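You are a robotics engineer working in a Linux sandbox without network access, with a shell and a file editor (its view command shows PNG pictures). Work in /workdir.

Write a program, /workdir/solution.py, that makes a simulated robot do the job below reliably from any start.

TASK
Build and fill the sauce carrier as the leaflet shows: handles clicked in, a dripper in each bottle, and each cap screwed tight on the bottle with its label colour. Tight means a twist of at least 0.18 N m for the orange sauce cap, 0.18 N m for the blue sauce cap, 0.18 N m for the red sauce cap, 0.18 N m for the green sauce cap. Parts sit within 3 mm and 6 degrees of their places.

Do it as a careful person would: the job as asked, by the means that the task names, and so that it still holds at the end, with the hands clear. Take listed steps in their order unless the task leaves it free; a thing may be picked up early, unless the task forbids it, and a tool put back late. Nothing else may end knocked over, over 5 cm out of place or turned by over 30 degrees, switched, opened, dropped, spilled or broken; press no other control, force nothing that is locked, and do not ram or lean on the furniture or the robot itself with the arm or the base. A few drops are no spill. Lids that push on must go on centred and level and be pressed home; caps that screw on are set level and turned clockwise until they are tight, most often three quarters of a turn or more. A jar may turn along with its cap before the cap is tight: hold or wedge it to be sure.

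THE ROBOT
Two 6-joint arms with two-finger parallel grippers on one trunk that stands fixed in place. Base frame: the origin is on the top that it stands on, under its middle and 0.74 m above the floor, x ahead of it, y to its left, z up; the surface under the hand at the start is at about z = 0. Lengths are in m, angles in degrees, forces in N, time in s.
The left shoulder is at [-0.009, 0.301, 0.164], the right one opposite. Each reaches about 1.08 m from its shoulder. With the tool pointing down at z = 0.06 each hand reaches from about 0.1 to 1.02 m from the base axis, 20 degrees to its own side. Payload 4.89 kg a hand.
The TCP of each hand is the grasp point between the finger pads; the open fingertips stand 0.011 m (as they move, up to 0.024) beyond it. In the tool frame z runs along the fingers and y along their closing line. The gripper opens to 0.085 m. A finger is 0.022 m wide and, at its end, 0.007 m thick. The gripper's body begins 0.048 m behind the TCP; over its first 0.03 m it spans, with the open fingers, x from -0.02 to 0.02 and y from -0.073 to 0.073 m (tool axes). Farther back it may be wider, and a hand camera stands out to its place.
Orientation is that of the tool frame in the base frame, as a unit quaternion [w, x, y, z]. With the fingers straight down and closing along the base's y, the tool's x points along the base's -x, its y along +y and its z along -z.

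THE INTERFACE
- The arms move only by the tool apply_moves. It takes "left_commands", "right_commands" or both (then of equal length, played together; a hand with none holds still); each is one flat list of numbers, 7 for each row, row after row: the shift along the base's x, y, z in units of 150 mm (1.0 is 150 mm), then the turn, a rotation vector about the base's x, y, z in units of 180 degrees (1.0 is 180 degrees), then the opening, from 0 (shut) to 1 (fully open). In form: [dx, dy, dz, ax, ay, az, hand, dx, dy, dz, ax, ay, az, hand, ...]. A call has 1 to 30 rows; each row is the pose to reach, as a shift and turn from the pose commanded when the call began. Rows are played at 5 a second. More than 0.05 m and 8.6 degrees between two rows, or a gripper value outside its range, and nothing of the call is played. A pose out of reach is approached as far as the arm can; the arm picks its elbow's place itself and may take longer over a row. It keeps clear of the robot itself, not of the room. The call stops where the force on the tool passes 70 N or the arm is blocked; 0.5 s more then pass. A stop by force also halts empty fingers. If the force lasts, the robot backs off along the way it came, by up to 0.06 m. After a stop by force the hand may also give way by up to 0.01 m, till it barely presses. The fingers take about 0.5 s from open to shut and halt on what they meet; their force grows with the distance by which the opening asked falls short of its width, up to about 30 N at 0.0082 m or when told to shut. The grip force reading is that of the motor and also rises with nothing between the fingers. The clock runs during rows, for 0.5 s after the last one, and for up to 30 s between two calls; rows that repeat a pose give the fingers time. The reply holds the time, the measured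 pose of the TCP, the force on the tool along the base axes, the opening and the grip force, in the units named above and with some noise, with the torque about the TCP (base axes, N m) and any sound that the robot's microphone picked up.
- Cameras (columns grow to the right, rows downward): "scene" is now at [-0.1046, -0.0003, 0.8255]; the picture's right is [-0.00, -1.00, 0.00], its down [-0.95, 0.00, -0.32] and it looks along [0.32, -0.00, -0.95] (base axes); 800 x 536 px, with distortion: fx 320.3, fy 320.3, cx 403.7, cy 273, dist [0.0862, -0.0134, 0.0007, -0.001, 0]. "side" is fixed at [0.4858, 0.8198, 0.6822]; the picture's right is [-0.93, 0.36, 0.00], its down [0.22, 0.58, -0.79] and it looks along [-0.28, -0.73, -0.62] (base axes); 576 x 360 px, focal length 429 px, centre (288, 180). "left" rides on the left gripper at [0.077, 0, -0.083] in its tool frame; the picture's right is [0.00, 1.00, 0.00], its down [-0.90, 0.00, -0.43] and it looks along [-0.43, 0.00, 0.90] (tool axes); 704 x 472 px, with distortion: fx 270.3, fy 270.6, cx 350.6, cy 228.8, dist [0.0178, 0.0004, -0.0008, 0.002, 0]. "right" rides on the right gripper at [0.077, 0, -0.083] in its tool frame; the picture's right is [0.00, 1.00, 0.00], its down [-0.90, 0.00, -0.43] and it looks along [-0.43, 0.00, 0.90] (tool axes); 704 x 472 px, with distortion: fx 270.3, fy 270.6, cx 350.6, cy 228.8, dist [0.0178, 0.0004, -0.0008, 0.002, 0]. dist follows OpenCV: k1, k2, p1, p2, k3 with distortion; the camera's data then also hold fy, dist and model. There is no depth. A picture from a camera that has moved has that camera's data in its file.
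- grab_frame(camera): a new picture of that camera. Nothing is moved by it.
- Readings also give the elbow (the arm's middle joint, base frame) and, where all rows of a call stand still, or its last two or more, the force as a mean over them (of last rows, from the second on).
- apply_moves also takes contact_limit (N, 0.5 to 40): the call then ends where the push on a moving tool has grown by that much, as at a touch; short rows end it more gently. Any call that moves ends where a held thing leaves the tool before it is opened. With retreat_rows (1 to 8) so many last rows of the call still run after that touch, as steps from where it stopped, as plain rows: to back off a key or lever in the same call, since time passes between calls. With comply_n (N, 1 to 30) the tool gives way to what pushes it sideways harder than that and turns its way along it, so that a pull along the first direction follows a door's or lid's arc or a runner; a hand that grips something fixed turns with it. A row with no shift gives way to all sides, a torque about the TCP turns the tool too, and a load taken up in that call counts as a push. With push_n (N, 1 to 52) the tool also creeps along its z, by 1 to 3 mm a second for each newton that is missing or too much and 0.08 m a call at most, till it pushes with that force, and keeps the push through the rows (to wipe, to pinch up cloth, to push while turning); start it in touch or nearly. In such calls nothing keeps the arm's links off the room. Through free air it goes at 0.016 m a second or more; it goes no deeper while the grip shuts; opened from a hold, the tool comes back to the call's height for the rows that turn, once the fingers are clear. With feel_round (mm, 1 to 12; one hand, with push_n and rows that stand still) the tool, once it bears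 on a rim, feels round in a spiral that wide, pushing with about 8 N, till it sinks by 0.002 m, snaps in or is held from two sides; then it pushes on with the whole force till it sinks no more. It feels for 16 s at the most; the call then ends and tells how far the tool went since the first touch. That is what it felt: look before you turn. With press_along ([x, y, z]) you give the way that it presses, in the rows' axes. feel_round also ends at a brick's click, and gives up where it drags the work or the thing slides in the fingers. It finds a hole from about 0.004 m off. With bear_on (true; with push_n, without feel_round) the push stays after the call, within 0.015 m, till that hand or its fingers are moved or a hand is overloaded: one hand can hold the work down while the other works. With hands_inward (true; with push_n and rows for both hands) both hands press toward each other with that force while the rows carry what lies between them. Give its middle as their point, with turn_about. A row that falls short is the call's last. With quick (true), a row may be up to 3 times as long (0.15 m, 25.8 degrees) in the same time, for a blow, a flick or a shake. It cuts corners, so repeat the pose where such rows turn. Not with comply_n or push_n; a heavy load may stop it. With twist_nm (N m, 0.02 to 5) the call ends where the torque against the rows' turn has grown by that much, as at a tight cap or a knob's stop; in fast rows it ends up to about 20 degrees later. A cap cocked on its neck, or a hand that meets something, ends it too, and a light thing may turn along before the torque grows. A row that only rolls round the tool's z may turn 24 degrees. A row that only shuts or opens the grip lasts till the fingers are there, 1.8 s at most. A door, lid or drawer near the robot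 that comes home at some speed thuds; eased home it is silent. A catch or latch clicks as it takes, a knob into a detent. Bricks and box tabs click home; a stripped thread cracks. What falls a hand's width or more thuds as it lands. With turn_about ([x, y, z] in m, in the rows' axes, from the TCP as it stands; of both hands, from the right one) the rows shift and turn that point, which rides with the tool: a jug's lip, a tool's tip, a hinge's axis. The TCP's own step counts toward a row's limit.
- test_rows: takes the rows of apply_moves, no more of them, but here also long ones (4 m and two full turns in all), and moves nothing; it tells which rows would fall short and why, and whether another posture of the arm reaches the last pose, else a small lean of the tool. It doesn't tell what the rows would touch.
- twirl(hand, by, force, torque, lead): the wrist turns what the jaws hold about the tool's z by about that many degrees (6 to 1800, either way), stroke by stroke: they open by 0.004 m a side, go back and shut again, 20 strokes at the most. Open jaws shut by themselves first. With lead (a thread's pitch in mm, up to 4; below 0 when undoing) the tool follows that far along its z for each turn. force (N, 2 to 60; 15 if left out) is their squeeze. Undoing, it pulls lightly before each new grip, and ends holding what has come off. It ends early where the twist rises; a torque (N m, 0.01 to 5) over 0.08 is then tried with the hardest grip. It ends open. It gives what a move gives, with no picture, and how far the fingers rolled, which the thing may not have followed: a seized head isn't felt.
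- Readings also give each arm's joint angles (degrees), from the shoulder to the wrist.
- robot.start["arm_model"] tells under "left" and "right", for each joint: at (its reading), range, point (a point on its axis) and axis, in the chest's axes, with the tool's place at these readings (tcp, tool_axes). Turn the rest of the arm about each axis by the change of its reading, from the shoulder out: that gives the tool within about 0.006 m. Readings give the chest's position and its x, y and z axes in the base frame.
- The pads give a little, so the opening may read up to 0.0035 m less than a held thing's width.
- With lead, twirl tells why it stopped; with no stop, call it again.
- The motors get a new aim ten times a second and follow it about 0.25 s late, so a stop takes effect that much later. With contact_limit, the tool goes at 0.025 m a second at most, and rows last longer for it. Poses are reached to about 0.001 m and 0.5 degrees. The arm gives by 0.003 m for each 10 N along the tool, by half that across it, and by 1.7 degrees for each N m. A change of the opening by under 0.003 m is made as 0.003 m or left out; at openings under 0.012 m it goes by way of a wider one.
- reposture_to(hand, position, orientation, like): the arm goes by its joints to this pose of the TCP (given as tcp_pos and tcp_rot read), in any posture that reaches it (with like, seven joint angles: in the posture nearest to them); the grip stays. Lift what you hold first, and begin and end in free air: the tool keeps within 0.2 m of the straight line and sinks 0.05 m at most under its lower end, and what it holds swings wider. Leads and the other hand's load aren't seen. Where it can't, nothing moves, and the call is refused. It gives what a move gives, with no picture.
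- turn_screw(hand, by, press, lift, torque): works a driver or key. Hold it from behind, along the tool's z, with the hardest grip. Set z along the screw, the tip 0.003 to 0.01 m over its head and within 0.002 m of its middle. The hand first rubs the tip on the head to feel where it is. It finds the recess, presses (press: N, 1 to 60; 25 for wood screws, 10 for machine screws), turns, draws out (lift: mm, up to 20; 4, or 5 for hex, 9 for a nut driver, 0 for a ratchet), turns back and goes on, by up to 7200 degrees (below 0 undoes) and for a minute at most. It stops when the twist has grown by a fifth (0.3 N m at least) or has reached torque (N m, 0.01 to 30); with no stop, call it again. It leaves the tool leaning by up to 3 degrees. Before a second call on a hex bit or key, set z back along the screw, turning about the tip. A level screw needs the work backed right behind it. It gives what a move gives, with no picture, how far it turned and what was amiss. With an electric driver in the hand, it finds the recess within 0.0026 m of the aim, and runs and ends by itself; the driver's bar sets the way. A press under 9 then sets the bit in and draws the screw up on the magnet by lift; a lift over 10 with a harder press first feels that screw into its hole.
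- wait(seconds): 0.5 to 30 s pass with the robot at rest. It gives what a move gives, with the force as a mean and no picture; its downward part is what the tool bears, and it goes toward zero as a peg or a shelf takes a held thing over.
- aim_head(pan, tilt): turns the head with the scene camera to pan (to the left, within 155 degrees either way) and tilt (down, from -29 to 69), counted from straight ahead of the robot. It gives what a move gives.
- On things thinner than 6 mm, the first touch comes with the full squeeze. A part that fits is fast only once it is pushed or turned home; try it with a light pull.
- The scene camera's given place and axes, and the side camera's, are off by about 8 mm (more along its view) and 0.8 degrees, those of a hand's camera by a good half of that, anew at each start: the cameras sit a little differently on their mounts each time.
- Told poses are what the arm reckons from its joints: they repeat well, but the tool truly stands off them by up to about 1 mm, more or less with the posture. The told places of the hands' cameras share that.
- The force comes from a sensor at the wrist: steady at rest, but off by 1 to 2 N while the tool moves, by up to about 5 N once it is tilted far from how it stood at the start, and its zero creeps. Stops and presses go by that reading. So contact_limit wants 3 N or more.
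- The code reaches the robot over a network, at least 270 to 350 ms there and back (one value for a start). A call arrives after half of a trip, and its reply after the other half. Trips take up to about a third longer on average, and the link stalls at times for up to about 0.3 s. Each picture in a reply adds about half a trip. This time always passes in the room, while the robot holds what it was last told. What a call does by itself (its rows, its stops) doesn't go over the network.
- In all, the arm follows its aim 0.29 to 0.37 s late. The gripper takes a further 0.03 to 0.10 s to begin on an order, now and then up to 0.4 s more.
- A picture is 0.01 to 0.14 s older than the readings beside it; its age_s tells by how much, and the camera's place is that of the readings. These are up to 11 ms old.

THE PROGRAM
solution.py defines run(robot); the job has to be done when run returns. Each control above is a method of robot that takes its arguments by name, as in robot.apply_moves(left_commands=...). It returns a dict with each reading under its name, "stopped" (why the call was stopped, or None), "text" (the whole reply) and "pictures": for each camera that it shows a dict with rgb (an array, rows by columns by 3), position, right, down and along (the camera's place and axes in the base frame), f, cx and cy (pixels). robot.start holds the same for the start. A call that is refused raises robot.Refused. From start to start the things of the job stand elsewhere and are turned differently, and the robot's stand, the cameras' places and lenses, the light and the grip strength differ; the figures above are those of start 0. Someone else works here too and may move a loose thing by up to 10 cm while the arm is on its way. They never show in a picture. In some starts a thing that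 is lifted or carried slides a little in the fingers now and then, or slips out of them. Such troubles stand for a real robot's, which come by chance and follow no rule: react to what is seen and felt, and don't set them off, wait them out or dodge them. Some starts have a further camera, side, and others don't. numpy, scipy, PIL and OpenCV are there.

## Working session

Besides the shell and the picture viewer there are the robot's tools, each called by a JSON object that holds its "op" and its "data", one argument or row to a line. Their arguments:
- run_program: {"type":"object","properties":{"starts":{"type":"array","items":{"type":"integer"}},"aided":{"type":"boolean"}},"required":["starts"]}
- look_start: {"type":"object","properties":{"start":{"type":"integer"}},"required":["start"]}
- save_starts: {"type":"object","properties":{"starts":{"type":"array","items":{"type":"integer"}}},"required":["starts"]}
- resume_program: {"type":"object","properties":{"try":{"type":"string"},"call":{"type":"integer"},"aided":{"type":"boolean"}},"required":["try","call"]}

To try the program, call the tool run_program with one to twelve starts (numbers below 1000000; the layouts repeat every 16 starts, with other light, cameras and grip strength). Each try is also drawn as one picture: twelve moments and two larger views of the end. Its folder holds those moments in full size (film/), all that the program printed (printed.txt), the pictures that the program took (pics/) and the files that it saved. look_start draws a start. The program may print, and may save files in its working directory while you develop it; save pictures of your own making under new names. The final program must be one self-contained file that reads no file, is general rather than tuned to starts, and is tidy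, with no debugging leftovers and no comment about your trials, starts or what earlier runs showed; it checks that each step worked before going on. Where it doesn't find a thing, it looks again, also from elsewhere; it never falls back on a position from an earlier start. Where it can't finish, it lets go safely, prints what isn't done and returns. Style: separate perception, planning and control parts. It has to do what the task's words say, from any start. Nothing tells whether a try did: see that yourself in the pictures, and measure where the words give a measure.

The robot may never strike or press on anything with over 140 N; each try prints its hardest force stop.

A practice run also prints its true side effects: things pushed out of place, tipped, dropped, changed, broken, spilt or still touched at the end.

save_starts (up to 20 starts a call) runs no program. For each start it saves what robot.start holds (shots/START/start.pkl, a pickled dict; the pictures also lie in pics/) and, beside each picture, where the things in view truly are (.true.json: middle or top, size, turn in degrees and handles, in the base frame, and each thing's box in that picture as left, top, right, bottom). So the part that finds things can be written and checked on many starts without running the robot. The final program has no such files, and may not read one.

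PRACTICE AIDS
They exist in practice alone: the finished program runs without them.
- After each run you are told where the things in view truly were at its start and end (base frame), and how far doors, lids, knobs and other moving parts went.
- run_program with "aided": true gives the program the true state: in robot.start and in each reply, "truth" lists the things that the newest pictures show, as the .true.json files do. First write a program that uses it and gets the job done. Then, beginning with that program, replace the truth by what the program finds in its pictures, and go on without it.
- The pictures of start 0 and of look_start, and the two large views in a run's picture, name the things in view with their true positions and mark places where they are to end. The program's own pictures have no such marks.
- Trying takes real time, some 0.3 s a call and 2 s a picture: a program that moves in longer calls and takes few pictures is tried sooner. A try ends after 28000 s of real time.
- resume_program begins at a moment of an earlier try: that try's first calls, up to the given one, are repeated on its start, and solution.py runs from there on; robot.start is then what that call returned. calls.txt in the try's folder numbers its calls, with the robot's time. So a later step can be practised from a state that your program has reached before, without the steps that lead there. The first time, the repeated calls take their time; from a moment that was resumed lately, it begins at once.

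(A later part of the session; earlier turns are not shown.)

{"op": "run_program", "data": {
  "starts": [260,261,262,263,264,265,266,267,268,269,272,275],
  "aided": true
}}

```text
start 260: the program ran to its end; ended at 1329 s after 446 calls; force stops 0; side effects: none; picture: runs/045_start260/film.png
truly, at the start (base frame, m): sauce carrier base middle [0.237, 0.013, 0.036], turned 163.0 degrees; notched side slat middle [0.406, 0.3, 0.032], turned -90.0 degrees; notched side slat middle [0.348, 0.3, 0.032], turned -90.0 degrees; divider middle [0.286, 0.388, 0.032], turned -90.0 degrees; divider middle [0.286, 0.3, 0.032], turned -90.0 degrees; divider middle [0.286, 0.212, 0.032], turned -90.0 degrees; comeback sauce bottle middle [0.25, -0.36, 0.075], turned -90.0 degrees; white dripper middle [0.39, -0.179, 0.014], turned 53.0 degrees; ranch sauce bottle middle [0.39, -0.36, 0.075], turned -90.0 degrees; white dripper middle [0.301, -0.176, 0.015], turned -125.0 degrees; hot pepper sauce bottle middle [0.369, -0.212, 0.027], turned 108.0 degrees; white dripper middle [0.25, -0.21, 0.015], turned -90.0 degrees; green tomato sauce bottle middle [0.32, -0.36, 0.075], turned -90.0 degrees; white dripper middle [0.18, -0.21, 0.015], turned -90.0 degrees; wire carrier handle middle [0.206, 0.36, 0.041], turned 0.0 degrees; wire carrier handle middle [0.206, 0.241, 0.041], turned 0.0 degrees
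truly, at the end (base frame, m): sauce carrier base middle [0.185, 0.053, 0.036], turned 150.0 degrees; notched side slat middle [0.199, 0.08, 0.04], turned -29.0 degrees; notched side slat middle [0.169, 0.027, 0.04], turned -30.0 degrees; divider middle [0.234, 0.025, 0.04], turned -120.0 degrees; divider middle [0.184, 0.054, 0.04], turned -120.0 degrees; divider middle [0.135, 0.082, 0.04], turned -120.0 degrees; comeback sauce bottle middle [0.259, 0.011, 0.083], turned -16.0 degrees; white dripper middle [0.39, -0.179, 0.014], turned 65.0 degrees; ranch sauce bottle middle [0.209, 0.039, 0.083], turned -14.0 degrees; white dripper middle [0.259, 0.011, 0.156], turned -94.0 degrees; hot pepper sauce bottle middle [0.159, 0.068, 0.083], turned -99.0 degrees; white dripper middle [0.209, 0.039, 0.156], turned -59.0 degrees; green tomato sauce bottle middle [0.108, 0.095, 0.083], turned 1.0 degrees; white dripper middle [0.159, 0.068, 0.156], turned -75.0 degrees; wire carrier handle middle [0.206, 0.36, 0.041], turned 0.0 degrees; wire carrier handle middle [0.206, 0.241, 0.041], turned 0.0 degrees
34 Setback: the fingers did not close on the base.
355 Setback: the right arm does not see the dripper where it was.
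361 Setback: the right arm does not see the dripper where it was.
413 Setback: the right arm does not see the dripper where it was.
417 Setback: the right arm does not see the dripper where it was.
423 Setback: the right arm does not see the dripper where it was.
429 Setback: the right arm does not see the dripper where it was.
435 Setback: the right arm does not see the dripper where it was.
443 Setback: the right arm does not see the dripper where it was.
446 Not done: green dripper, orange cap, blue cap, red cap, green cap, handle, handle.
calls 446 sim 1329 cpu 404

start 261: the program ran to its end; ended at 1412 s after 658 calls; force stops 0; side effects: none; picture: runs/045_start261/film.png
truly, at the start (base frame, m): sauce carrier base middle [0.32, 0.119, 0.036], turned -20.0 degrees; notched side slat middle [0.455, 0.45, 0.032], turned -90.0 degrees; notched side slat middle [0.397, 0.45, 0.032], turned -90.0 degrees; divider middle [0.335, 0.538, 0.032], turned -90.0 degrees; divider middle [0.335, 0.45, 0.032], turned -90.0 degrees; divider middle [0.335, 0.362, 0.032], turned -90.0 degrees; comeback sauce bottle middle [0.3, -0.21, 0.075], turned -90.0 degrees; white dripper middle [0.44, -0.06, 0.015], turned -90.0 degrees; ranch sauce bottle middle [0.44, -0.21, 0.075], turned -90.0 degrees; white dripper middle [0.37, -0.06, 0.015], turned -90.0 degrees; hot pepper sauce bottle middle [0.095, -0.091, 0.071], turned 65.0 degrees; white dripper middle [0.3, -0.06, 0.015], turned -90.0 degrees; green tomato sauce bottle middle [0.37, -0.21, 0.075], turned -90.0 degrees; white dripper middle [0.23, -0.06, 0.015], turned -90.0 degrees; wire carrier handle middle [0.255, 0.51, 0.041], turned 0.0 degrees; wire carrier handle middle [0.255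, 0.39, 0.041], turned 0.0 degrees
truly, at the end (base frame, m): sauce carrier base middle [0.322, 0.118, 0.036], turned -20.0 degrees; notched side slat middle [0.311, 0.09, 0.04], turned 160.0 degrees; notched side slat middle [0.332, 0.148, 0.04], turned 160.0 degrees; divider middle [0.375, 0.1, 0.04], turned -110.0 degrees; divider middle [0.268, 0.139, 0.04], turned -110.0 degrees; divider middle [0.322, 0.119, 0.04], turned -109.0 degrees; comeback sauce bottle middle [0.242, 0.147, 0.083], turned 175.0 degrees; white dripper middle [0.402, 0.089, 0.156], turned 145.0 degrees; ranch sauce bottle middle [0.295, 0.129, 0.083], turned 160.0 degrees; white dripper middle [0.348, 0.109, 0.156], turned 158.0 degrees; hot pepper sauce bottle middle [0.348, 0.109, 0.083], turned -15.0 degrees; white dripper middle [0.243, 0.147, 0.156], turned 161.0 degrees; green tomato sauce bottle middle [0.402, 0.089, 0.083], turned 163.0 degrees; white dripper middle [0.295, 0.129, 0.156], turned 174.0 degrees; wire carrier handle middle [0.443, 0.075, 0.089], turned -20.0 degrees; wire carrier handle middle [0.202, 0.162, 0.089], turned 160.0 degrees
658 The carrier is built and filled.
calls 658 sim 1412 cpu 125

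start 262: the program ran to its end; ended at 1602 s after 738 calls; force stops 0; side effects: none; picture: runs/045_start262/film.png
truly, at the start (base frame, m): sauce carrier base middle [0.304, 0.518, 0.036], turned -158.0 degrees; notched side slat middle [0.454, 0.843, 0.032], turned -91.0 degrees; notched side slat middle [0.396, 0.843, 0.032], turned -91.0 degrees; divider middle [0.335, 0.932, 0.032], turned -91.0 degrees; divider middle [0.334, 0.844, 0.032], turned -91.0 degrees; divider middle [0.333, 0.756, 0.032], turned -91.0 degrees; comeback sauce bottle middle [0.3, 0.19, 0.075], turned -90.0 degrees; white dripper middle [0.44, 0.34, 0.015], turned -90.0 degrees; ranch sauce bottle middle [0.44, 0.19, 0.075], turned -90.0 degrees; white dripper middle [0.37, 0.34, 0.015], turned -90.0 degrees; hot pepper sauce bottle middle [0.243, 0.105, 0.071], turned -89.0 degrees; white dripper middle [0.3, 0.34, 0.015], turned -90.0 degrees; green tomato sauce bottle middle [0.37, 0.19, 0.075], turned -90.0 degrees; white dripper middle [0.23, 0.34, 0.015], turned -90.0 degrees; wire carrier handle middle [0.255, 0.905, 0.041], turned -1.0 degrees; wire carrier handle middle [0.253, 0.785, 0.041], turned -1.0 degrees
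truly, at the end (base frame, m): sauce carrier base middle [0.325, 0.539, 0.036], turned 160.0 degrees; notched side slat middle [0.314, 0.511, 0.04], turned -20.0 degrees; notched side slat middle [0.336, 0.568, 0.04], turned -20.0 degrees; divider middle [0.271, 0.56, 0.04], turned -110.0 degrees; divider middle [0.379, 0.52, 0.04], turned -110.0 degrees; divider middle [0.325, 0.54, 0.04], turned -111.0 degrees; comeback sauce bottle middle [0.405, 0.509, 0.083], turned -150.0 degrees; white dripper middle [0.405, 0.509, 0.156], turned 163.0 degrees; ranch sauce bottle middle [0.352, 0.529, 0.083], turned -157.0 degrees; white dripper middle [0.245, 0.569, 0.156], turned -145.0 degrees; hot pepper sauce bottle middle [0.298, 0.55, 0.083], turned 28.0 degrees; white dripper middle [0.298, 0.55, 0.156], turned -179.0 degrees; green tomato sauce bottle middle [0.245, 0.569, 0.083], turned -127.0 degrees; wire carrier handle middle [0.205, 0.584, 0.089], turned -20.0 degrees; wire carrier handle middle [0.445, 0.495, 0.089], turned -21.0 degrees; orange sauce cap middle [0.405, 0.509, 0.155], turned -20.0 degrees
207 Setback: the left arm has no free way.
595 Setback: the fingers did not close on the cap.
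738 The carrier is built and filled.
calls 738 sim 1602 cpu 211

start 263: the program ran to its end; ended at 1674 s after 730 calls; force stops 0; side effects: none; picture: runs/045_start263/film.png
truly, at the start (base frame, m): sauce carrier base middle [0.312, 0.162, 0.036], turned -180.0 degrees; notched side slat middle [0.455, 0.45, 0.032], turned -90.0 degrees; notched side slat middle [0.397, 0.45, 0.032], turned -90.0 degrees; divider middle [0.335, 0.538, 0.032], turned -90.0 degrees; divider middle [0.335, 0.45, 0.032], turned -90.0 degrees; divider middle [0.335, 0.362, 0.032], turned -90.0 degrees; comeback sauce bottle middle [0.3, -0.21, 0.075], turned -90.0 degrees; white dripper middle [0.44, -0.06, 0.015], turned -90.0 degrees; ranch sauce bottle middle [0.44, -0.21, 0.075], turned -90.0 degrees; white dripper middle [0.37, -0.06, 0.015], turned -90.0 degrees; hot pepper sauce bottle middle [0.045, -0.095, 0.071], turned 179.0 degrees; white dripper middle [0.3, -0.06, 0.015], turned -90.0 degrees; green tomato sauce bottle middle [0.37, -0.21, 0.075], turned -90.0 degrees; white dripper middle [0.23, -0.06, 0.015], turned -90.0 degrees; wire carrier handle middle [0.255, 0.51, 0.041], turned 0.0 degrees; wire carrier handle middle [0.255, 0.39, 0.041], turned 0.0 degrees
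truly, at the end (base frame, m): sauce carrier base middle [0.313, 0.163, 0.036], turned 180.0 degrees; notched side slat middle [0.313, 0.132, 0.04], turned 180.0 degrees; notched side slat middle [0.314, 0.193, 0.04], turned 180.0 degrees; divider middle [0.256, 0.164, 0.04], turned -90.0 degrees; divider middle [0.37, 0.163, 0.04], turned -90.0 degrees; divider middle [0.314, 0.162, 0.04], turned -90.0 degrees; comeback sauce bottle middle [0.398, 0.164, 0.083], turned 172.0 degrees; white dripper middle [0.227, 0.164, 0.156], turned -173.0 degrees; ranch sauce bottle middle [0.341, 0.164, 0.083], turned 177.0 degrees; white dripper middle [0.399, 0.164, 0.156], turned 133.0 degrees; hot pepper sauce bottle middle [0.284, 0.164, 0.083], turned 28.0 degrees; white dripper middle [0.341, 0.165, 0.156], turned 171.0 degrees; green tomato sauce bottle middle [0.228, 0.164, 0.083], turned -166.0 degrees; white dripper middle [0.284, 0.164, 0.156], turned 160.0 degrees; wire carrier handle middle [0.185, 0.163, 0.089], turned 180.0 degrees; wire carrier handle middle [0.441, 0.163, 0.089], turned -1.0 degrees
108 Setback: the divider slipped out of the fingers.
730 The carrier is built and filled.
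calls 730 sim 1674 cpu 197

start 264: the program ran to its end; ended at 1468 s after 661 calls; force stops 0; side effects: none; picture: runs/045_start264/film.png
truly, at the start (base frame, m): sauce carrier base middle [0.348, 0.253, 0.036], turned -131.0 degrees; notched side slat middle [0.455, 0.55, 0.032], turned -90.0 degrees; notched side slat middle [0.397, 0.55, 0.032], turned -90.0 degrees; divider middle [0.335, 0.638, 0.032], turned -90.0 degrees; divider middle [0.335, 0.55, 0.032], turned -90.0 degrees; divider middle [0.335, 0.462, 0.032], turned -90.0 degrees; comeback sauce bottle middle [0.3, -0.11, 0.075], turned -90.0 degrees; white dripper middle [0.44, 0.04, 0.015], turned -90.0 degrees; ranch sauce bottle middle [0.44, -0.11, 0.075], turned -90.0 degrees; white dripper middle [0.37, 0.04, 0.015], turned -90.0 degrees; hot pepper sauce bottle middle [0.149, -0.14, 0.071], turned -116.0 degrees; white dripper middle [0.3, 0.04, 0.015], turned -90.0 degrees; green tomato sauce bottle middle [0.37, -0.11, 0.075], turned -90.0 degrees; white dripper middle [0.23, 0.04, 0.015], turned -90.0 degrees; wire carrier handle middle [0.255, 0.61, 0.041], turned 0.0 degrees; wire carrier handle middle [0.255, 0.49, 0.041], turned 0.0 degrees
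truly, at the end (base frame, m): sauce carrier base middle [0.349, 0.252, 0.036], turned -132.0 degrees; notched side slat middle [0.372, 0.232, 0.04], turned -131.0 degrees; notched side slat middle [0.326, 0.272, 0.04], turned -131.0 degrees; divider middle [0.312, 0.209, 0.04], turned 138.0 degrees; divider middle [0.387, 0.295, 0.04], turned 139.0 degrees; divider middle [0.35, 0.252, 0.04], turned 139.0 degrees; comeback sauce bottle middle [0.406, 0.316, 0.083], turned -146.0 degrees; white dripper middle [0.406, 0.315, 0.156], turned -177.0 degrees; ranch sauce bottle middle [0.368, 0.273, 0.083], turned -178.0 degrees; white dripper middle [0.368, 0.273, 0.156], turned -178.0 degrees; hot pepper sauce bottle middle [0.331, 0.231, 0.083], turned -176.0 degrees; white dripper middle [0.331, 0.231, 0.156], turned 179.0 degrees; green tomato sauce bottle middle [0.293, 0.188, 0.083], turned 169.0 degrees; white dripper middle [0.293, 0.188, 0.156], turned 153.0 degrees; wire carrier handle middle [0.265, 0.156, 0.089], turned -132.0 degrees; wire carrier handle middle [0.434, 0.348, 0.089], turned 49.0 degrees
255 Setback: the fingers did not close on the dripper.
661 The carrier is built and filled.
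calls 661 sim 1468 cpu 132

start 265: the program ran to its end; ended at 1580 s after 730 calls; force stops 0; side effects: none; picture: runs/045_start265/film.png
truly, at the start (base frame, m): sauce carrier base middle [0.309, 0.582, 0.036], turned 18.0 degrees; notched side slat middle [0.455, 0.85, 0.032], turned -90.0 degrees; notched side slat middle [0.397, 0.85, 0.032], turned -90.0 degrees; divider middle [0.335, 0.938, 0.032], turned -90.0 degrees; divider middle [0.335, 0.85, 0.032], turned -90.0 degrees; divider middle [0.335, 0.762, 0.032], turned -90.0 degrees; comeback sauce bottle middle [0.3, 0.19, 0.075], turned -90.0 degrees; white dripper middle [0.44, 0.34, 0.015], turned -90.0 degrees; ranch sauce bottle middle [0.44, 0.19, 0.075], turned -90.0 degrees; white dripper middle [0.37, 0.34, 0.015], turned -90.0 degrees; hot pepper sauce bottle middle [0.1, 0.165, 0.071], turned 31.0 degrees; white dripper middle [0.3, 0.34, 0.015], turned -90.0 degrees; green tomato sauce bottle middle [0.37, 0.19, 0.075], turned -90.0 degrees; white dripper middle [0.23, 0.34, 0.015], turned -90.0 degrees; wire carrier handle middle [0.255, 0.91, 0.041], turned 0.0 degrees; wire carrier handle middle [0.255, 0.79, 0.041], turned 0.0 degrees
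truly, at the end (base frame, m): sauce carrier base middle [0.336, 0.589, 0.036], turned 4.0 degrees; notched side slat middle [0.333, 0.62, 0.04], turned -176.0 degrees; notched side slat middle [0.337, 0.559, 0.04], turned 4.0 degrees; divider middle [0.392, 0.594, 0.04], turned -86.0 degrees; divider middle [0.279, 0.586, 0.04], turned -86.0 degrees; divider middle [0.335, 0.59, 0.04], turned -86.0 degrees; comeback sauce bottle middle [0.25, 0.583, 0.083], turned -132.0 degrees; white dripper middle [0.25, 0.583, 0.156], turned -163.0 degrees; ranch sauce bottle middle [0.308, 0.587, 0.083], turned -150.0 degrees; white dripper middle [0.42, 0.596, 0.156], turned 147.0 degrees; hot pepper sauce bottle middle [0.364, 0.591, 0.083], turned -8.0 degrees; green tomato sauce bottle middle [0.421, 0.595, 0.083], turned 177.0 degrees; wire carrier handle middle [0.208, 0.581, 0.089], turned 4.0 degrees; wire carrier handle middle [0.464, 0.598, 0.089], turned 4.0 degrees; orange sauce cap middle [0.25, 0.583, 0.155], turned 11.0 degrees; blue sauce cap middle [0.308, 0.587, 0.155], turned -72.0 degrees
138 Setback: the divider slipped out of the fingers.
730 The carrier is built and filled.
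calls 730 sim 1580 cpu 154

start 266: the program ran to its end; ended at 1784 s after 781 calls; force stops 0; side effects: none; picture: runs/045_start266/film.png
truly, at the start (base frame, m): sauce carrier base middle [0.333, 0.497, 0.036], turned -111.0 degrees; notched side slat middle [0.405, 0.8, 0.032], turned -90.0 degrees; notched side slat middle [0.347, 0.8, 0.032], turned -90.0 degrees; divider middle [0.285, 0.888, 0.032], turned -90.0 degrees; divider middle [0.285, 0.8, 0.032], turned -90.0 degrees; divider middle [0.285, 0.712, 0.032], turned -90.0 degrees; comeback sauce bottle middle [0.25, 0.14, 0.075], turned -90.0 degrees; white dripper middle [0.39, 0.29, 0.015], turned -90.0 degrees; ranch sauce bottle middle [0.39, 0.14, 0.075], turned -90.0 degrees; white dripper middle [0.32, 0.29, 0.015], turned -90.0 degrees; hot pepper sauce bottle middle [0.079, 0.103, 0.071], turned -165.0 degrees; white dripper middle [0.25, 0.29, 0.015], turned -90.0 degrees; green tomato sauce bottle middle [0.32, 0.14, 0.075], turned -90.0 degrees; wire carrier handle middle [0.205, 0.86, 0.041], turned 0.0 degrees; wire carrier handle middle [0.205, 0.74, 0.041], turned 0.0 degrees; orange sauce cap middle [0.32, 0.215, 0.019], turned -90.0 degrees
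truly, at the end (base frame, m): sauce carrier base middle [0.334, 0.498, 0.036], turned -111.0 degrees; notched side slat middle [0.306, 0.509, 0.04], turned -111.0 degrees; notched side slat middle [0.363, 0.487, 0.04], turned -111.0 degrees; divider middle [0.314, 0.445, 0.04], turned 159.0 degrees; divider middle [0.355, 0.551, 0.04], turned 159.0 degrees; divider middle [0.334, 0.497, 0.04], turned 158.0 degrees; comeback sauce bottle middle [0.365, 0.577, 0.083], turned -128.0 degrees; white dripper middle [0.324, 0.472, 0.156], turned -179.0 degrees; ranch sauce bottle middle [0.345, 0.525, 0.083], turned -140.0 degrees; white dripper middle [0.365, 0.578, 0.156], turned -157.0 degrees; hot pepper sauce bottle middle [0.324, 0.472, 0.083], turned 171.0 degrees; white dripper middle [0.345, 0.525, 0.156], turned 151.0 degrees; green tomato sauce bottle middle [0.303, 0.418, 0.083], turned -175.0 degrees; wire carrier handle middle [0.288, 0.379, 0.089], turned -112.0 degrees; wire carrier handle middle [0.38, 0.617, 0.089], turned 69.0 degrees; orange sauce cap middle [0.365, 0.577, 0.155], turned 47.0 degrees
781 The carrier is built and filled.
calls 781 sim 1784 cpu 194

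start 267: the program ran to its end; ended at 1519 s after 705 calls; force stops 0; side effects: none; picture: runs/045_start267/film.png
truly, at the start (base frame, m): sauce carrier base middle [0.332, 0.155, 0.036], turned -91.0 degrees; notched side slat middle [0.455, 0.45, 0.032], turned -90.0 degrees; notched side slat middle [0.397, 0.45, 0.032], turned -90.0 degrees; divider middle [0.335, 0.538, 0.032], turned -90.0 degrees; divider middle [0.335, 0.45, 0.032], turned -90.0 degrees; divider middle [0.335, 0.362, 0.032], turned -90.0 degrees; comeback sauce bottle middle [0.3, -0.21, 0.075], turned -90.0 degrees; white dripper middle [0.44, -0.06, 0.015], turned -90.0 degrees; ranch sauce bottle middle [0.44, -0.21, 0.075], turned -90.0 degrees; white dripper middle [0.37, -0.06, 0.015], turned -90.0 degrees; hot pepper sauce bottle middle [0.084, -0.145, 0.071], turned -16.0 degrees; white dripper middle [0.3, -0.06, 0.015], turned -90.0 degrees; green tomato sauce bottle middle [0.37, -0.21, 0.075], turned -90.0 degrees; white dripper middle [0.23, -0.06, 0.015], turned -90.0 degrees; wire carrier handle middle [0.255, 0.51, 0.041], turned 0.0 degrees; wire carrier handle middle [0.255, 0.39, 0.041], turned 0.0 degrees
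truly, at the end (base frame, m): sauce carrier base middle [0.334, 0.155, 0.036], turned -91.0 degrees; notched side slat middle [0.304, 0.156, 0.04], turned -91.0 degrees; notched side slat middle [0.365, 0.155, 0.04], turned -91.0 degrees; divider middle [0.334, 0.099, 0.04], turned 179.0 degrees; divider middle [0.336, 0.213, 0.04], turned 179.0 degrees; divider middle [0.334, 0.156, 0.04], turned 179.0 degrees; comeback sauce bottle middle [0.335, 0.241, 0.083], turned -171.0 degrees; white dripper middle [0.333, 0.07, 0.156], turned 144.0 degrees; ranch sauce bottle middle [0.335, 0.184, 0.083], turned 175.0 degrees; white dripper middle [0.334, 0.127, 0.156], turned 174.0 degrees; hot pepper sauce bottle middle [0.334, 0.127, 0.083], turned -91.0 degrees; white dripper middle [0.335, 0.241, 0.156], turned -170.0 degrees; green tomato sauce bottle middle [0.333, 0.07, 0.083], turned 159.0 degrees; white dripper middle [0.335, 0.184, 0.156], turned -178.0 degrees; wire carrier handle middle [0.333, 0.027, 0.089], turned -91.0 degrees; wire carrier handle middle [0.336, 0.283, 0.089], turned 89.0 degrees
705 The carrier is built and filled.
calls 705 sim 1518 cpu 161

start 268: the program ran to its end; ended at 1691 s after 740 calls; force stops 0; side effects: none; picture: runs/045_start268/film.png
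truly, at the start (base frame, m): sauce carrier base middle [0.331, 0.283, 0.036], turned 178.0 degrees; notched side slat middle [0.455, 0.65, 0.032], turned -90.0 degrees; notched side slat middle [0.397, 0.65, 0.032], turned -90.0 degrees; divider middle [0.335, 0.738, 0.032], turned -90.0 degrees; divider middle [0.335, 0.65, 0.032], turned -90.0 degrees; divider middle [0.335, 0.562, 0.032], turned -90.0 degrees; comeback sauce bottle middle [0.3, -0.01, 0.075], turned -90.0 degrees; white dripper middle [0.44, 0.14, 0.015], turned -90.0 degrees; ranch sauce bottle middle [0.44, -0.01, 0.075], turned -90.0 degrees; white dripper middle [0.37, 0.14, 0.015], turned -90.0 degrees; hot pepper sauce bottle middle [0.126, -0.041, 0.071], turned 172.0 degrees; white dripper middle [0.3, 0.14, 0.015], turned -90.0 degrees; green tomato sauce bottle middle [0.37, -0.01, 0.075], turned -90.0 degrees; white dripper middle [0.23, 0.14, 0.015], turned -90.0 degrees; wire carrier handle middle [0.255, 0.71, 0.041], turned 0.0 degrees; wire carrier handle middle [0.255, 0.59, 0.041], turned 0.0 degrees
truly, at the end (base frame, m): sauce carrier base middle [0.336, 0.363, 0.036], turned 92.0 degrees; notched side slat middle [0.306, 0.363, 0.04], turned -88.0 degrees; notched side slat middle [0.367, 0.365, 0.04], turned -88.0 degrees; divider middle [0.335, 0.421, 0.04], turned -178.0 degrees; divider middle [0.34, 0.307, 0.04], turned -178.0 degrees; divider middle [0.337, 0.365, 0.04], turned -178.0 degrees; comeback sauce bottle middle [0.34, 0.279, 0.083], turned -163.0 degrees; white dripper middle [0.34, 0.279, 0.156], turned 166.0 degrees; ranch sauce bottle middle [0.337, 0.335, 0.083], turned 160.0 degrees; white dripper middle [0.337, 0.335, 0.156], turned 143.0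 degrees; hot pepper sauce bottle middle [0.335, 0.392, 0.083], turned 145.0 degrees; white dripper middle [0.335, 0.391, 0.156], turned -162.0 degrees; green tomato sauce bottle middle [0.333, 0.448, 0.083], turned -140.0 degrees; white dripper middle [0.333, 0.449, 0.156], turned -166.0 degrees; wire carrier handle middle [0.331, 0.491, 0.089], turned -88.0 degrees; wire carrier handle middle [0.342, 0.236, 0.089], turned -87.0 degrees
23 Setback: the left arm does not see the base where it was.
38 Setback: the right arm fell short of its aim.
43 Setback: the right arm does not see the base where it was.
147 Setback: the divider slipped out of the fingers.
740 The carrier is built and filled.
calls 740 sim 1690 cpu 601

start 269: the program ran to its end; ended at 1412 s after 670 calls; force stops 0; side effects: none; picture: runs/045_start269/film.png
truly, at the start (base frame, m): sauce carrier base middle [0.316, 0.139, 0.036], turned 163.0 degrees; notched side slat middle [0.455, 0.45, 0.032], turned -90.0 degrees; notched side slat middle [0.397, 0.45, 0.032], turned -90.0 degrees; divider middle [0.335, 0.538, 0.032], turned -90.0 degrees; divider middle [0.335, 0.45, 0.032], turned -90.0 degrees; divider middle [0.335, 0.362, 0.032], turned -90.0 degrees; comeback sauce bottle middle [0.3, -0.21, 0.075], turned -90.0 degrees; white dripper middle [0.44, -0.06, 0.015], turned -90.0 degrees; ranch sauce bottle middle [0.44, -0.21, 0.075], turned -90.0 degrees; white dripper middle [0.37, -0.06, 0.015], turned -90.0 degrees; hot pepper sauce bottle middle [0.12, -0.088, 0.071], turned 171.0 degrees; white dripper middle [0.3, -0.06, 0.015], turned -90.0 degrees; green tomato sauce bottle middle [0.37, -0.21, 0.075], turned -90.0 degrees; white dripper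 middle [0.23, -0.06, 0.015], turned -90.0 degrees; wire carrier handle middle [0.255, 0.51, 0.041], turned 0.0 degrees; wire carrier handle middle [0.255, 0.39, 0.041], turned 0.0 degrees
truly, at the end (base frame, m): sauce carrier base middle [0.318, 0.138, 0.036], turned 163.0 degrees; notched side slat middle [0.326, 0.167, 0.04], turned 163.0 degrees; notched side slat middle [0.309, 0.109, 0.04], turned 163.0 degrees; divider middle [0.263, 0.155, 0.04], turned -107.0 degrees; divider middle [0.372, 0.122, 0.04], turned -107.0 degrees; divider middle [0.318, 0.138, 0.04], turned -107.0 degrees; comeback sauce bottle middle [0.399, 0.114, 0.083], turned 178.0 degrees; white dripper middle [0.236, 0.164, 0.156], turned 167.0 degrees; ranch sauce bottle middle [0.345, 0.13, 0.083], turned 170.0 degrees; white dripper middle [0.291, 0.146, 0.156], turned 161.0 degrees; hot pepper sauce bottle middle [0.292, 0.146, 0.083], turned 92.0 degrees; white dripper middle [0.345, 0.13, 0.156], turned 180.0 degrees; green tomato sauce bottle middle [0.236, 0.164, 0.083], turned 170.0 degrees; white dripper middle [0.399, 0.114, 0.156], turned 177.0 degrees; wire carrier handle middle [0.195, 0.176, 0.089], turned -17.0 degrees; wire carrier handle middle [0.44, 0.101, 0.089], turned -17.0 degrees
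396 Setback: the fingers did not close on the cap.
670 The carrier is built and filled.
calls 670 sim 1411 cpu 131

start 272: the program ran to its end; ended at 1770 s after 820 calls; force stops 0; side effects: none; picture: runs/045_start272/film.png
truly, at the start (base frame, m): sauce carrier base middle [0.23, -0.019, 0.036], turned -34.0 degrees; notched side slat middle [0.406, 0.3, 0.032], turned -90.0 degrees; notched side slat middle [0.348, 0.3, 0.032], turned -90.0 degrees; divider middle [0.286, 0.388, 0.032], turned -90.0 degrees; divider middle [0.286, 0.3, 0.032], turned -90.0 degrees; divider middle [0.286, 0.212, 0.032], turned -90.0 degrees; comeback sauce bottle middle [0.25, -0.36, 0.075], turned -90.0 degrees; white dripper middle [0.39, -0.21, 0.015], turned -90.0 degrees; ranch sauce bottle middle [0.39, -0.36, 0.075], turned -90.0 degrees; white dripper middle [0.32, -0.21, 0.015], turned -90.0 degrees; hot pepper sauce bottle middle [-0.048, -0.181, 0.023], turned 44.0 degrees; white dripper middle [0.25, -0.21, 0.015], turned -90.0 degrees; green tomato sauce bottle middle [0.32, -0.36, 0.075], turned -90.0 degrees; white dripper middle [0.18, -0.21, 0.015], turned -90.0 degrees; wire carrier handle middle [0.206, 0.36, 0.041], turned 0.0 degrees; wire carrier handle middle [0.206, 0.24, 0.041], turned 0.0 degrees
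truly, at the end (base frame, m): sauce carrier base middle [0.232, -0.018, 0.036], turned -48.0 degrees; notched side slat middle [0.254, 0.003, 0.04], turned 132.0 degrees; notched side slat middle [0.209, -0.038, 0.04], turned -48.0 degrees; divider middle [0.269, -0.059, 0.04], turned -138.0 degrees; divider middle [0.194, 0.025, 0.04], turned -138.0 degrees; divider middle [0.231, -0.018, 0.04], turned -138.0 degrees; comeback sauce bottle middle [0.175, 0.046, 0.083], turned -132.0 degrees; white dripper middle [0.175, 0.045, 0.156], turned -172.0 degrees; ranch sauce bottle middle [0.212, 0.005, 0.083], turned -137.0 degrees; white dripper middle [0.252, -0.039, 0.156], turned 176.0 degrees; hot pepper sauce bottle middle [0.252, -0.04, 0.083], turned 46.0 degrees; white dripper middle [0.212, 0.005, 0.156], turned 173.0 degrees; green tomato sauce bottle middle [0.29, -0.081, 0.083], turned -167.0 degrees; white dripper middle [0.29, -0.082, 0.156], turned 151.0 degrees; wire carrier handle middle [0.318, -0.112, 0.089], turned -48.0 degrees; wire carrier handle middle [0.147, 0.078, 0.089], turned -48.0 degrees
125 Setback: the divider slipped out of the fingers.
138 Setback: the divider slipped out of the fingers.
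391 Setback: the fingers did not close on the dripper.
820 The carrier is built and filled.
calls 820 sim 1770 cpu 203

start 275: the program ran to its end; ended at 1516 s after 690 calls; force stops 0; side effects: none; picture: runs/045_start275/film.png
truly, at the start (base frame, m): sauce carrier base middle [0.332, 0.142, 0.036], turned -84.0 degrees; notched side slat middle [0.455, 0.45, 0.032], turned -90.0 degrees; notched side slat middle [0.397, 0.45, 0.032], turned -90.0 degrees; divider middle [0.335, 0.538, 0.032], turned -90.0 degrees; divider middle [0.335, 0.45, 0.032], turned -90.0 degrees; divider middle [0.335, 0.362, 0.032], turned -90.0 degrees; comeback sauce bottle middle [0.3, -0.21, 0.075], turned -90.0 degrees; white dripper middle [0.44, -0.06, 0.015], turned -90.0 degrees; ranch sauce bottle middle [0.44, -0.21, 0.075], turned -90.0 degrees; white dripper middle [0.37, -0.06, 0.015], turned -90.0 degrees; hot pepper sauce bottle middle [0.091, -0.132, 0.071], turned 27.0 degrees; white dripper middle [0.3, -0.06, 0.015], turned -90.0 degrees; green tomato sauce bottle middle [0.37, -0.21, 0.075], turned -90.0 degrees; white dripper middle [0.23, -0.06, 0.015], turned -90.0 degrees; wire carrier handle middle [0.255, 0.51, 0.041], turned 0.0 degrees; wire carrier handle middle [0.255, 0.39, 0.041], turned 0.0 degrees
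truly, at the end (base frame, m): sauce carrier base middle [0.333, 0.143, 0.036], turned -84.0 degrees; notched side slat middle [0.363, 0.148, 0.04], turned -84.0 degrees; notched side slat middle [0.302, 0.141, 0.04], turned -83.0 degrees; divider middle [0.34, 0.087, 0.04], turned -174.0 degrees; divider middle [0.327, 0.201, 0.04], turned -174.0 degrees; divider middle [0.334, 0.145, 0.04], turned -174.0 degrees; comeback sauce bottle middle [0.323, 0.227, 0.083], turned -159.0 degrees; white dripper middle [0.342, 0.059, 0.156], turned 149.0 degrees; ranch sauce bottle middle [0.329, 0.171, 0.083], turned 165.0 degrees; white dripper middle [0.329, 0.172, 0.156], turned 165.0 degrees; hot pepper sauce bottle middle [0.336, 0.114, 0.083], turned -71.0 degrees; white dripper middle [0.323, 0.227, 0.156], turned 178.0 degrees; green tomato sauce bottle middle [0.342, 0.059, 0.083], turned 152.0 degrees; white dripper middle [0.335, 0.114, 0.156], turned 176.0 degrees; wire carrier handle middle [0.347, 0.016, 0.089], turned -84.0 degrees; wire carrier handle middle [0.318, 0.27, 0.089], turned 97.0 degrees
690 The carrier is built and filled.
calls 690 sim 1516 cpu 121
```

```bash
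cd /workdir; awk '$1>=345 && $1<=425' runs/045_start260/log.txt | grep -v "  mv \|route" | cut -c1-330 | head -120
```

```text
347 790   lower_load -> -0.0001 cpu0.0
350 794   closeup True < dripper [159.7  67.6 145. ] y15.6 up1.00 fitted> moved[ 0.4  -0.48  0.  ] sup0.58 true-est[-0.7  0.4  0. ] yaw-75.0 tilt0 cpu0.1
350 794 find base dripper
350 794 pick_up < dripper [ 389.7 -190.5   17.8] y-91.8 up-0.37 loose> T(right w20.2 lean60 c3.82)
350 794 stand_before right < dripper [ 389.7 -190.5   17.8] y-91.8 up-0.37 loose> [-21.4   0.   16.2] 0.0342
355 837   update cpu0.1 
355 837   closeup False < dripper [ 389.7 -190.5   17.8] y-91.8 up-0.37 loose?> moved[0. 0. 0.] sup0.61 true-est[-0.1  1.3  0.3] yaw65.0 tilt111 cpu0.1
355 837 PRINT Setback: the right arm does not see the dripper where it was.
355 837 recover 
355 837 find base dripper
355 837 go_to_see [ 0.37 -0.2   0.02] 0.1400 []
357 842   update cpu5.2 
357 842 go_to_see [ 0.29 -0.28  0.02] 0.1400 [[ 0.41 -0.13  0.25]]
359 852   update cpu0.1 ~< dripper [ 391.4 -189.3   17.8] y-92.3 up-0.37 loose> true-est[-1.9  0.1  0.3] yaw65.0 tilt111
359 852 pick_up < dripper [ 391.4 -189.3   17.8] y-92.3 up-0.37 loose> T(right w20.2 lean60 c4.82)
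359 852 stand_before right < dripper [ 391.4 -189.3   17.8] y-92.3 up-0.37 loose> [-21.4   0.   16.2] 0.0342
361 879   update cpu0.1 
361 879   closeup False < dripper [ 391.4 -189.3   17.8] y-92.3 up-0.37 loose?> moved[0. 0. 0.] sup0.29 true-est[-1.9  0.1  0.3] yaw65.0 tilt111 cpu0.1
361 879 PRINT Setback: the right arm does not see the dripper where it was.
361 879 recover 
361 879 find base dripper
361 879 go_to_see [ 0.37 -0.2   0.02] 0.1400 []
363 883   update cpu4.7 
363 883 go_to_see [ 0.29 -0.28  0.02] 0.1400 [[ 0.37 -0.13  0.25]]
365 892   update cpu4.8 
365 892 go_to_see [ 0.41 -0.32  0.02] 0.1400 [[ 0.37 -0.13  0.25],[ 0.22 -0.25  0.25]]
367 902   update cpu5.0 
367 902 go_to_see [ 0.49 -0.24  0.02] 0.1400 [[ 0.37 -0.13  0.25],[ 0.22 -0.25  0.25],[ 0.37 -0.39  0.25]]
369 910   update cpu4.5 
369 910 go_to_see [ 0.17 -0.2   0.02] 0.1400 [[ 0.37 -0.13  0.25],[ 0.22 -0.25  0.25],[ 0.37 -0.39  0.25],[ 0.45 -0.31  0.25]]
371 919   update cpu3.2 
371 919 go_to_see [ 0.37 -0.04  0.02] 0.1400 [[ 0.37 -0.13  0.25],[ 0.22 -0.25  0.25],[ 0.37 -0.39  0.25],[ 0.45 -0.31  0.25]]
374 932   update cpu3.7 
374 932 go_to_see [ 0.29 -0.44  0.02] 0.1400 [[ 0.37 -0.13  0.25],[ 0.22 -0.25  0.25],[ 0.37 -0.39  0.25],[ 0.45 -0.31  0.25]]
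377 943   update cpu2.6 
377 943 go_to_see [ 0.21 -0.08  0.02] 0.1400 [[ 0.37 -0.13  0.25],[ 0.22 -0.25  0.25],[ 0.37 -0.39  0.25],[ 0.45 -0.31  0.25]]
379 952   update cpu4.1 
379 952 go_to_see [ 0.13 -0.4   0.02] 0.1400 [[ 0.37 -0.13  0.25],[ 0.22 -0.25  0.25],[ 0.37 -0.39  0.25],[ 0.45 -0.31  0.25]]
382 965   update cpu2.6 
382 965 go_to_see [ 0.41 -0.16  0.02] 0.1400 [[ 0.37 -0.13  0.25],[ 0.22 -0.25  0.25],[ 0.37 -0.39  0.25],[ 0.45 -0.31  0.25]]
384 972   update cpu0.1 
384 972 go_to_see [ 0.05 -0.36  0.02] 0.1400 [[ 0.37 -0.13  0.25],[ 0.22 -0.25  0.25],[ 0.37 -0.39  0.25],[ 0.45 -0.31  0.25]]
386 978   update cpu0.1 
386 978 go_to_see [ 0.45 -0.52  0.02] 0.1400 [[ 0.37 -0.13  0.25],[ 0.22 -0.25  0.25],[ 0.37 -0.39  0.25],[ 0.45 -0.31  0.25]]
388 985   update cpu0.1 
388 985 go_to_see [ 0.01 -0.24  0.02] 0.1400 [[ 0.37 -0.13  0.25],[ 0.22 -0.25  0.25],[ 0.37 -0.39  0.25],[ 0.45 -0.31  0.25]]
390 993   update cpu0.1 
390 993 go_to_see [0.33 0.08 0.02] 0.1400 [[ 0.37 -0.13  0.25],[ 0.22 -0.25  0.25],[ 0.37 -0.39  0.25],[ 0.45 -0.31  0.25]]
394 1005   update cpu0.1 
394 1005 go_to_see [ 0.21 -0.56  0.02] 0.1400 [[ 0.37 -0.13  0.25],[ 0.22 -0.25  0.25],[ 0.37 -0.39  0.25],[ 0.45 -0.31  0.25]]
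397 1014   update cpu1.5 
397 1014 go_to_see [ 0.09 -0.04  0.02] 0.1400 [[ 0.37 -0.13  0.25],[ 0.22 -0.25  0.25],[ 0.37 -0.39  0.25],[ 0.45 -0.31  0.25]]
399 1022   update cpu1.8 
399 1022 go_to_see [ 0.09 -0.48  0.02] 0.1400 [[ 0.37 -0.13  0.25],[ 0.22 -0.25  0.25],[ 0.37 -0.39  0.25],[ 0.45 -0.31  0.25]]
404 1040   update cpu4.7 
404 1040 go_to_see [ 0.37 -0.16  0.02] 0.1400 [[ 0.37 -0.13  0.25],[ 0.22 -0.25  0.25],[ 0.37 -0.39  0.25],[ 0.45 -0.31  0.25]]
409 1062   update cpu0.1 ~< dripper [ 389.1 -189.    17.8] y-91.8 up-0.37 loose> true-est[ 0.6 -0.2  0.3] yaw65.0 tilt111
409 1062 pick_up < dripper [ 389.1 -189.    17.8] y-91.8 up-0.37 loose> T(right w20.2 lean60 c6.03)
409 1062 stand_before right < dripper [ 389.1 -189.    17.8] y-91.8 up-0.37 loose> [-21.4   0.   16.2] 0.0342
413 1097   update cpu0.1 
413 1097   closeup False < dripper [ 389.1 -189.    17.8] y-91.8 up-0.37 loose?> moved[0. 0. 0.] sup0.50 true-est[ 0.6 -0.2  0.3] yaw65.0 tilt111 cpu0.1
413 1097 PRINT Setback: the right arm does not see the dripper where it was.
413 1097 recover 
413 1097 find base dripper
413 1097 go_to_see [ 0.37 -0.2   0.02] 0.1400 []
415 1104   update cpu0.1 ~< dripper [ 390.4 -189.    17.8] y-91.5 up-0.37 loose> true-est[-0.7 -0.1  0.3] yaw65.0 tilt111
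415 1104 pick_up < dripper [ 390.4 -189.    17.8] y-91.5 up-0.37 loose> T(right w20.2 lean60 c7.14)
415 1104 stand_before right < dripper [ 390.4 -189.    17.8] y-91.5 up-0.37 loose> [-21.4   0.   16.2] 0.0342
417 1133   update cpu0.1 
417 1133   closeup False < dripper [ 390.4 -189.    17.8] y-91.5 up-0.37 loose?> moved[0. 0. 0.] sup0.57 true-est[-0.7 -0.1  0.3] yaw65.0 tilt111 cpu0.1
417 1133 PRINT Setback: the right arm does not see the dripper where it was.
417 1133 recover 
417 1133 find base dripper
417 1133 go_to_see [ 0.37 -0.2   0.02] 0.1400 []
420 1142   update cpu0.1 ~< dripper [ 389.5 -188.9   17.8] y-91.0 up-0.37 loose> true-est[ 0.3 -0.3  0.3] yaw65.0 tilt111
420 1142 pick_up < dripper [ 389.5 -188.9   17.8] y-91.0 up-0.37 loose> T(right w20.2 lean60 c8.31)
420 1142 stand_before right < dripper [ 389.5 -188.9   17.8] y-91.0 up-0.37 loose> [-21.4   0.   16.2] 0.0342
423 1174   update cpu0.1 
423 1174   closeup False < dripper [ 389.5 -188.9   17.8] y-91.0 up-0.37 loose?> moved[0. 0. 0.] sup0.59 true-est[ 0.3 -0.3  0.3] yaw65.0 tilt111 cpu0.1
423 1174 PRINT Setback: the right arm does not see the dripper where it was.
423 1174 recover 
423 1174 find base dripper
423 1174 go_to_see [ 0.37 -0.2   0.02] 0.1400 []
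```

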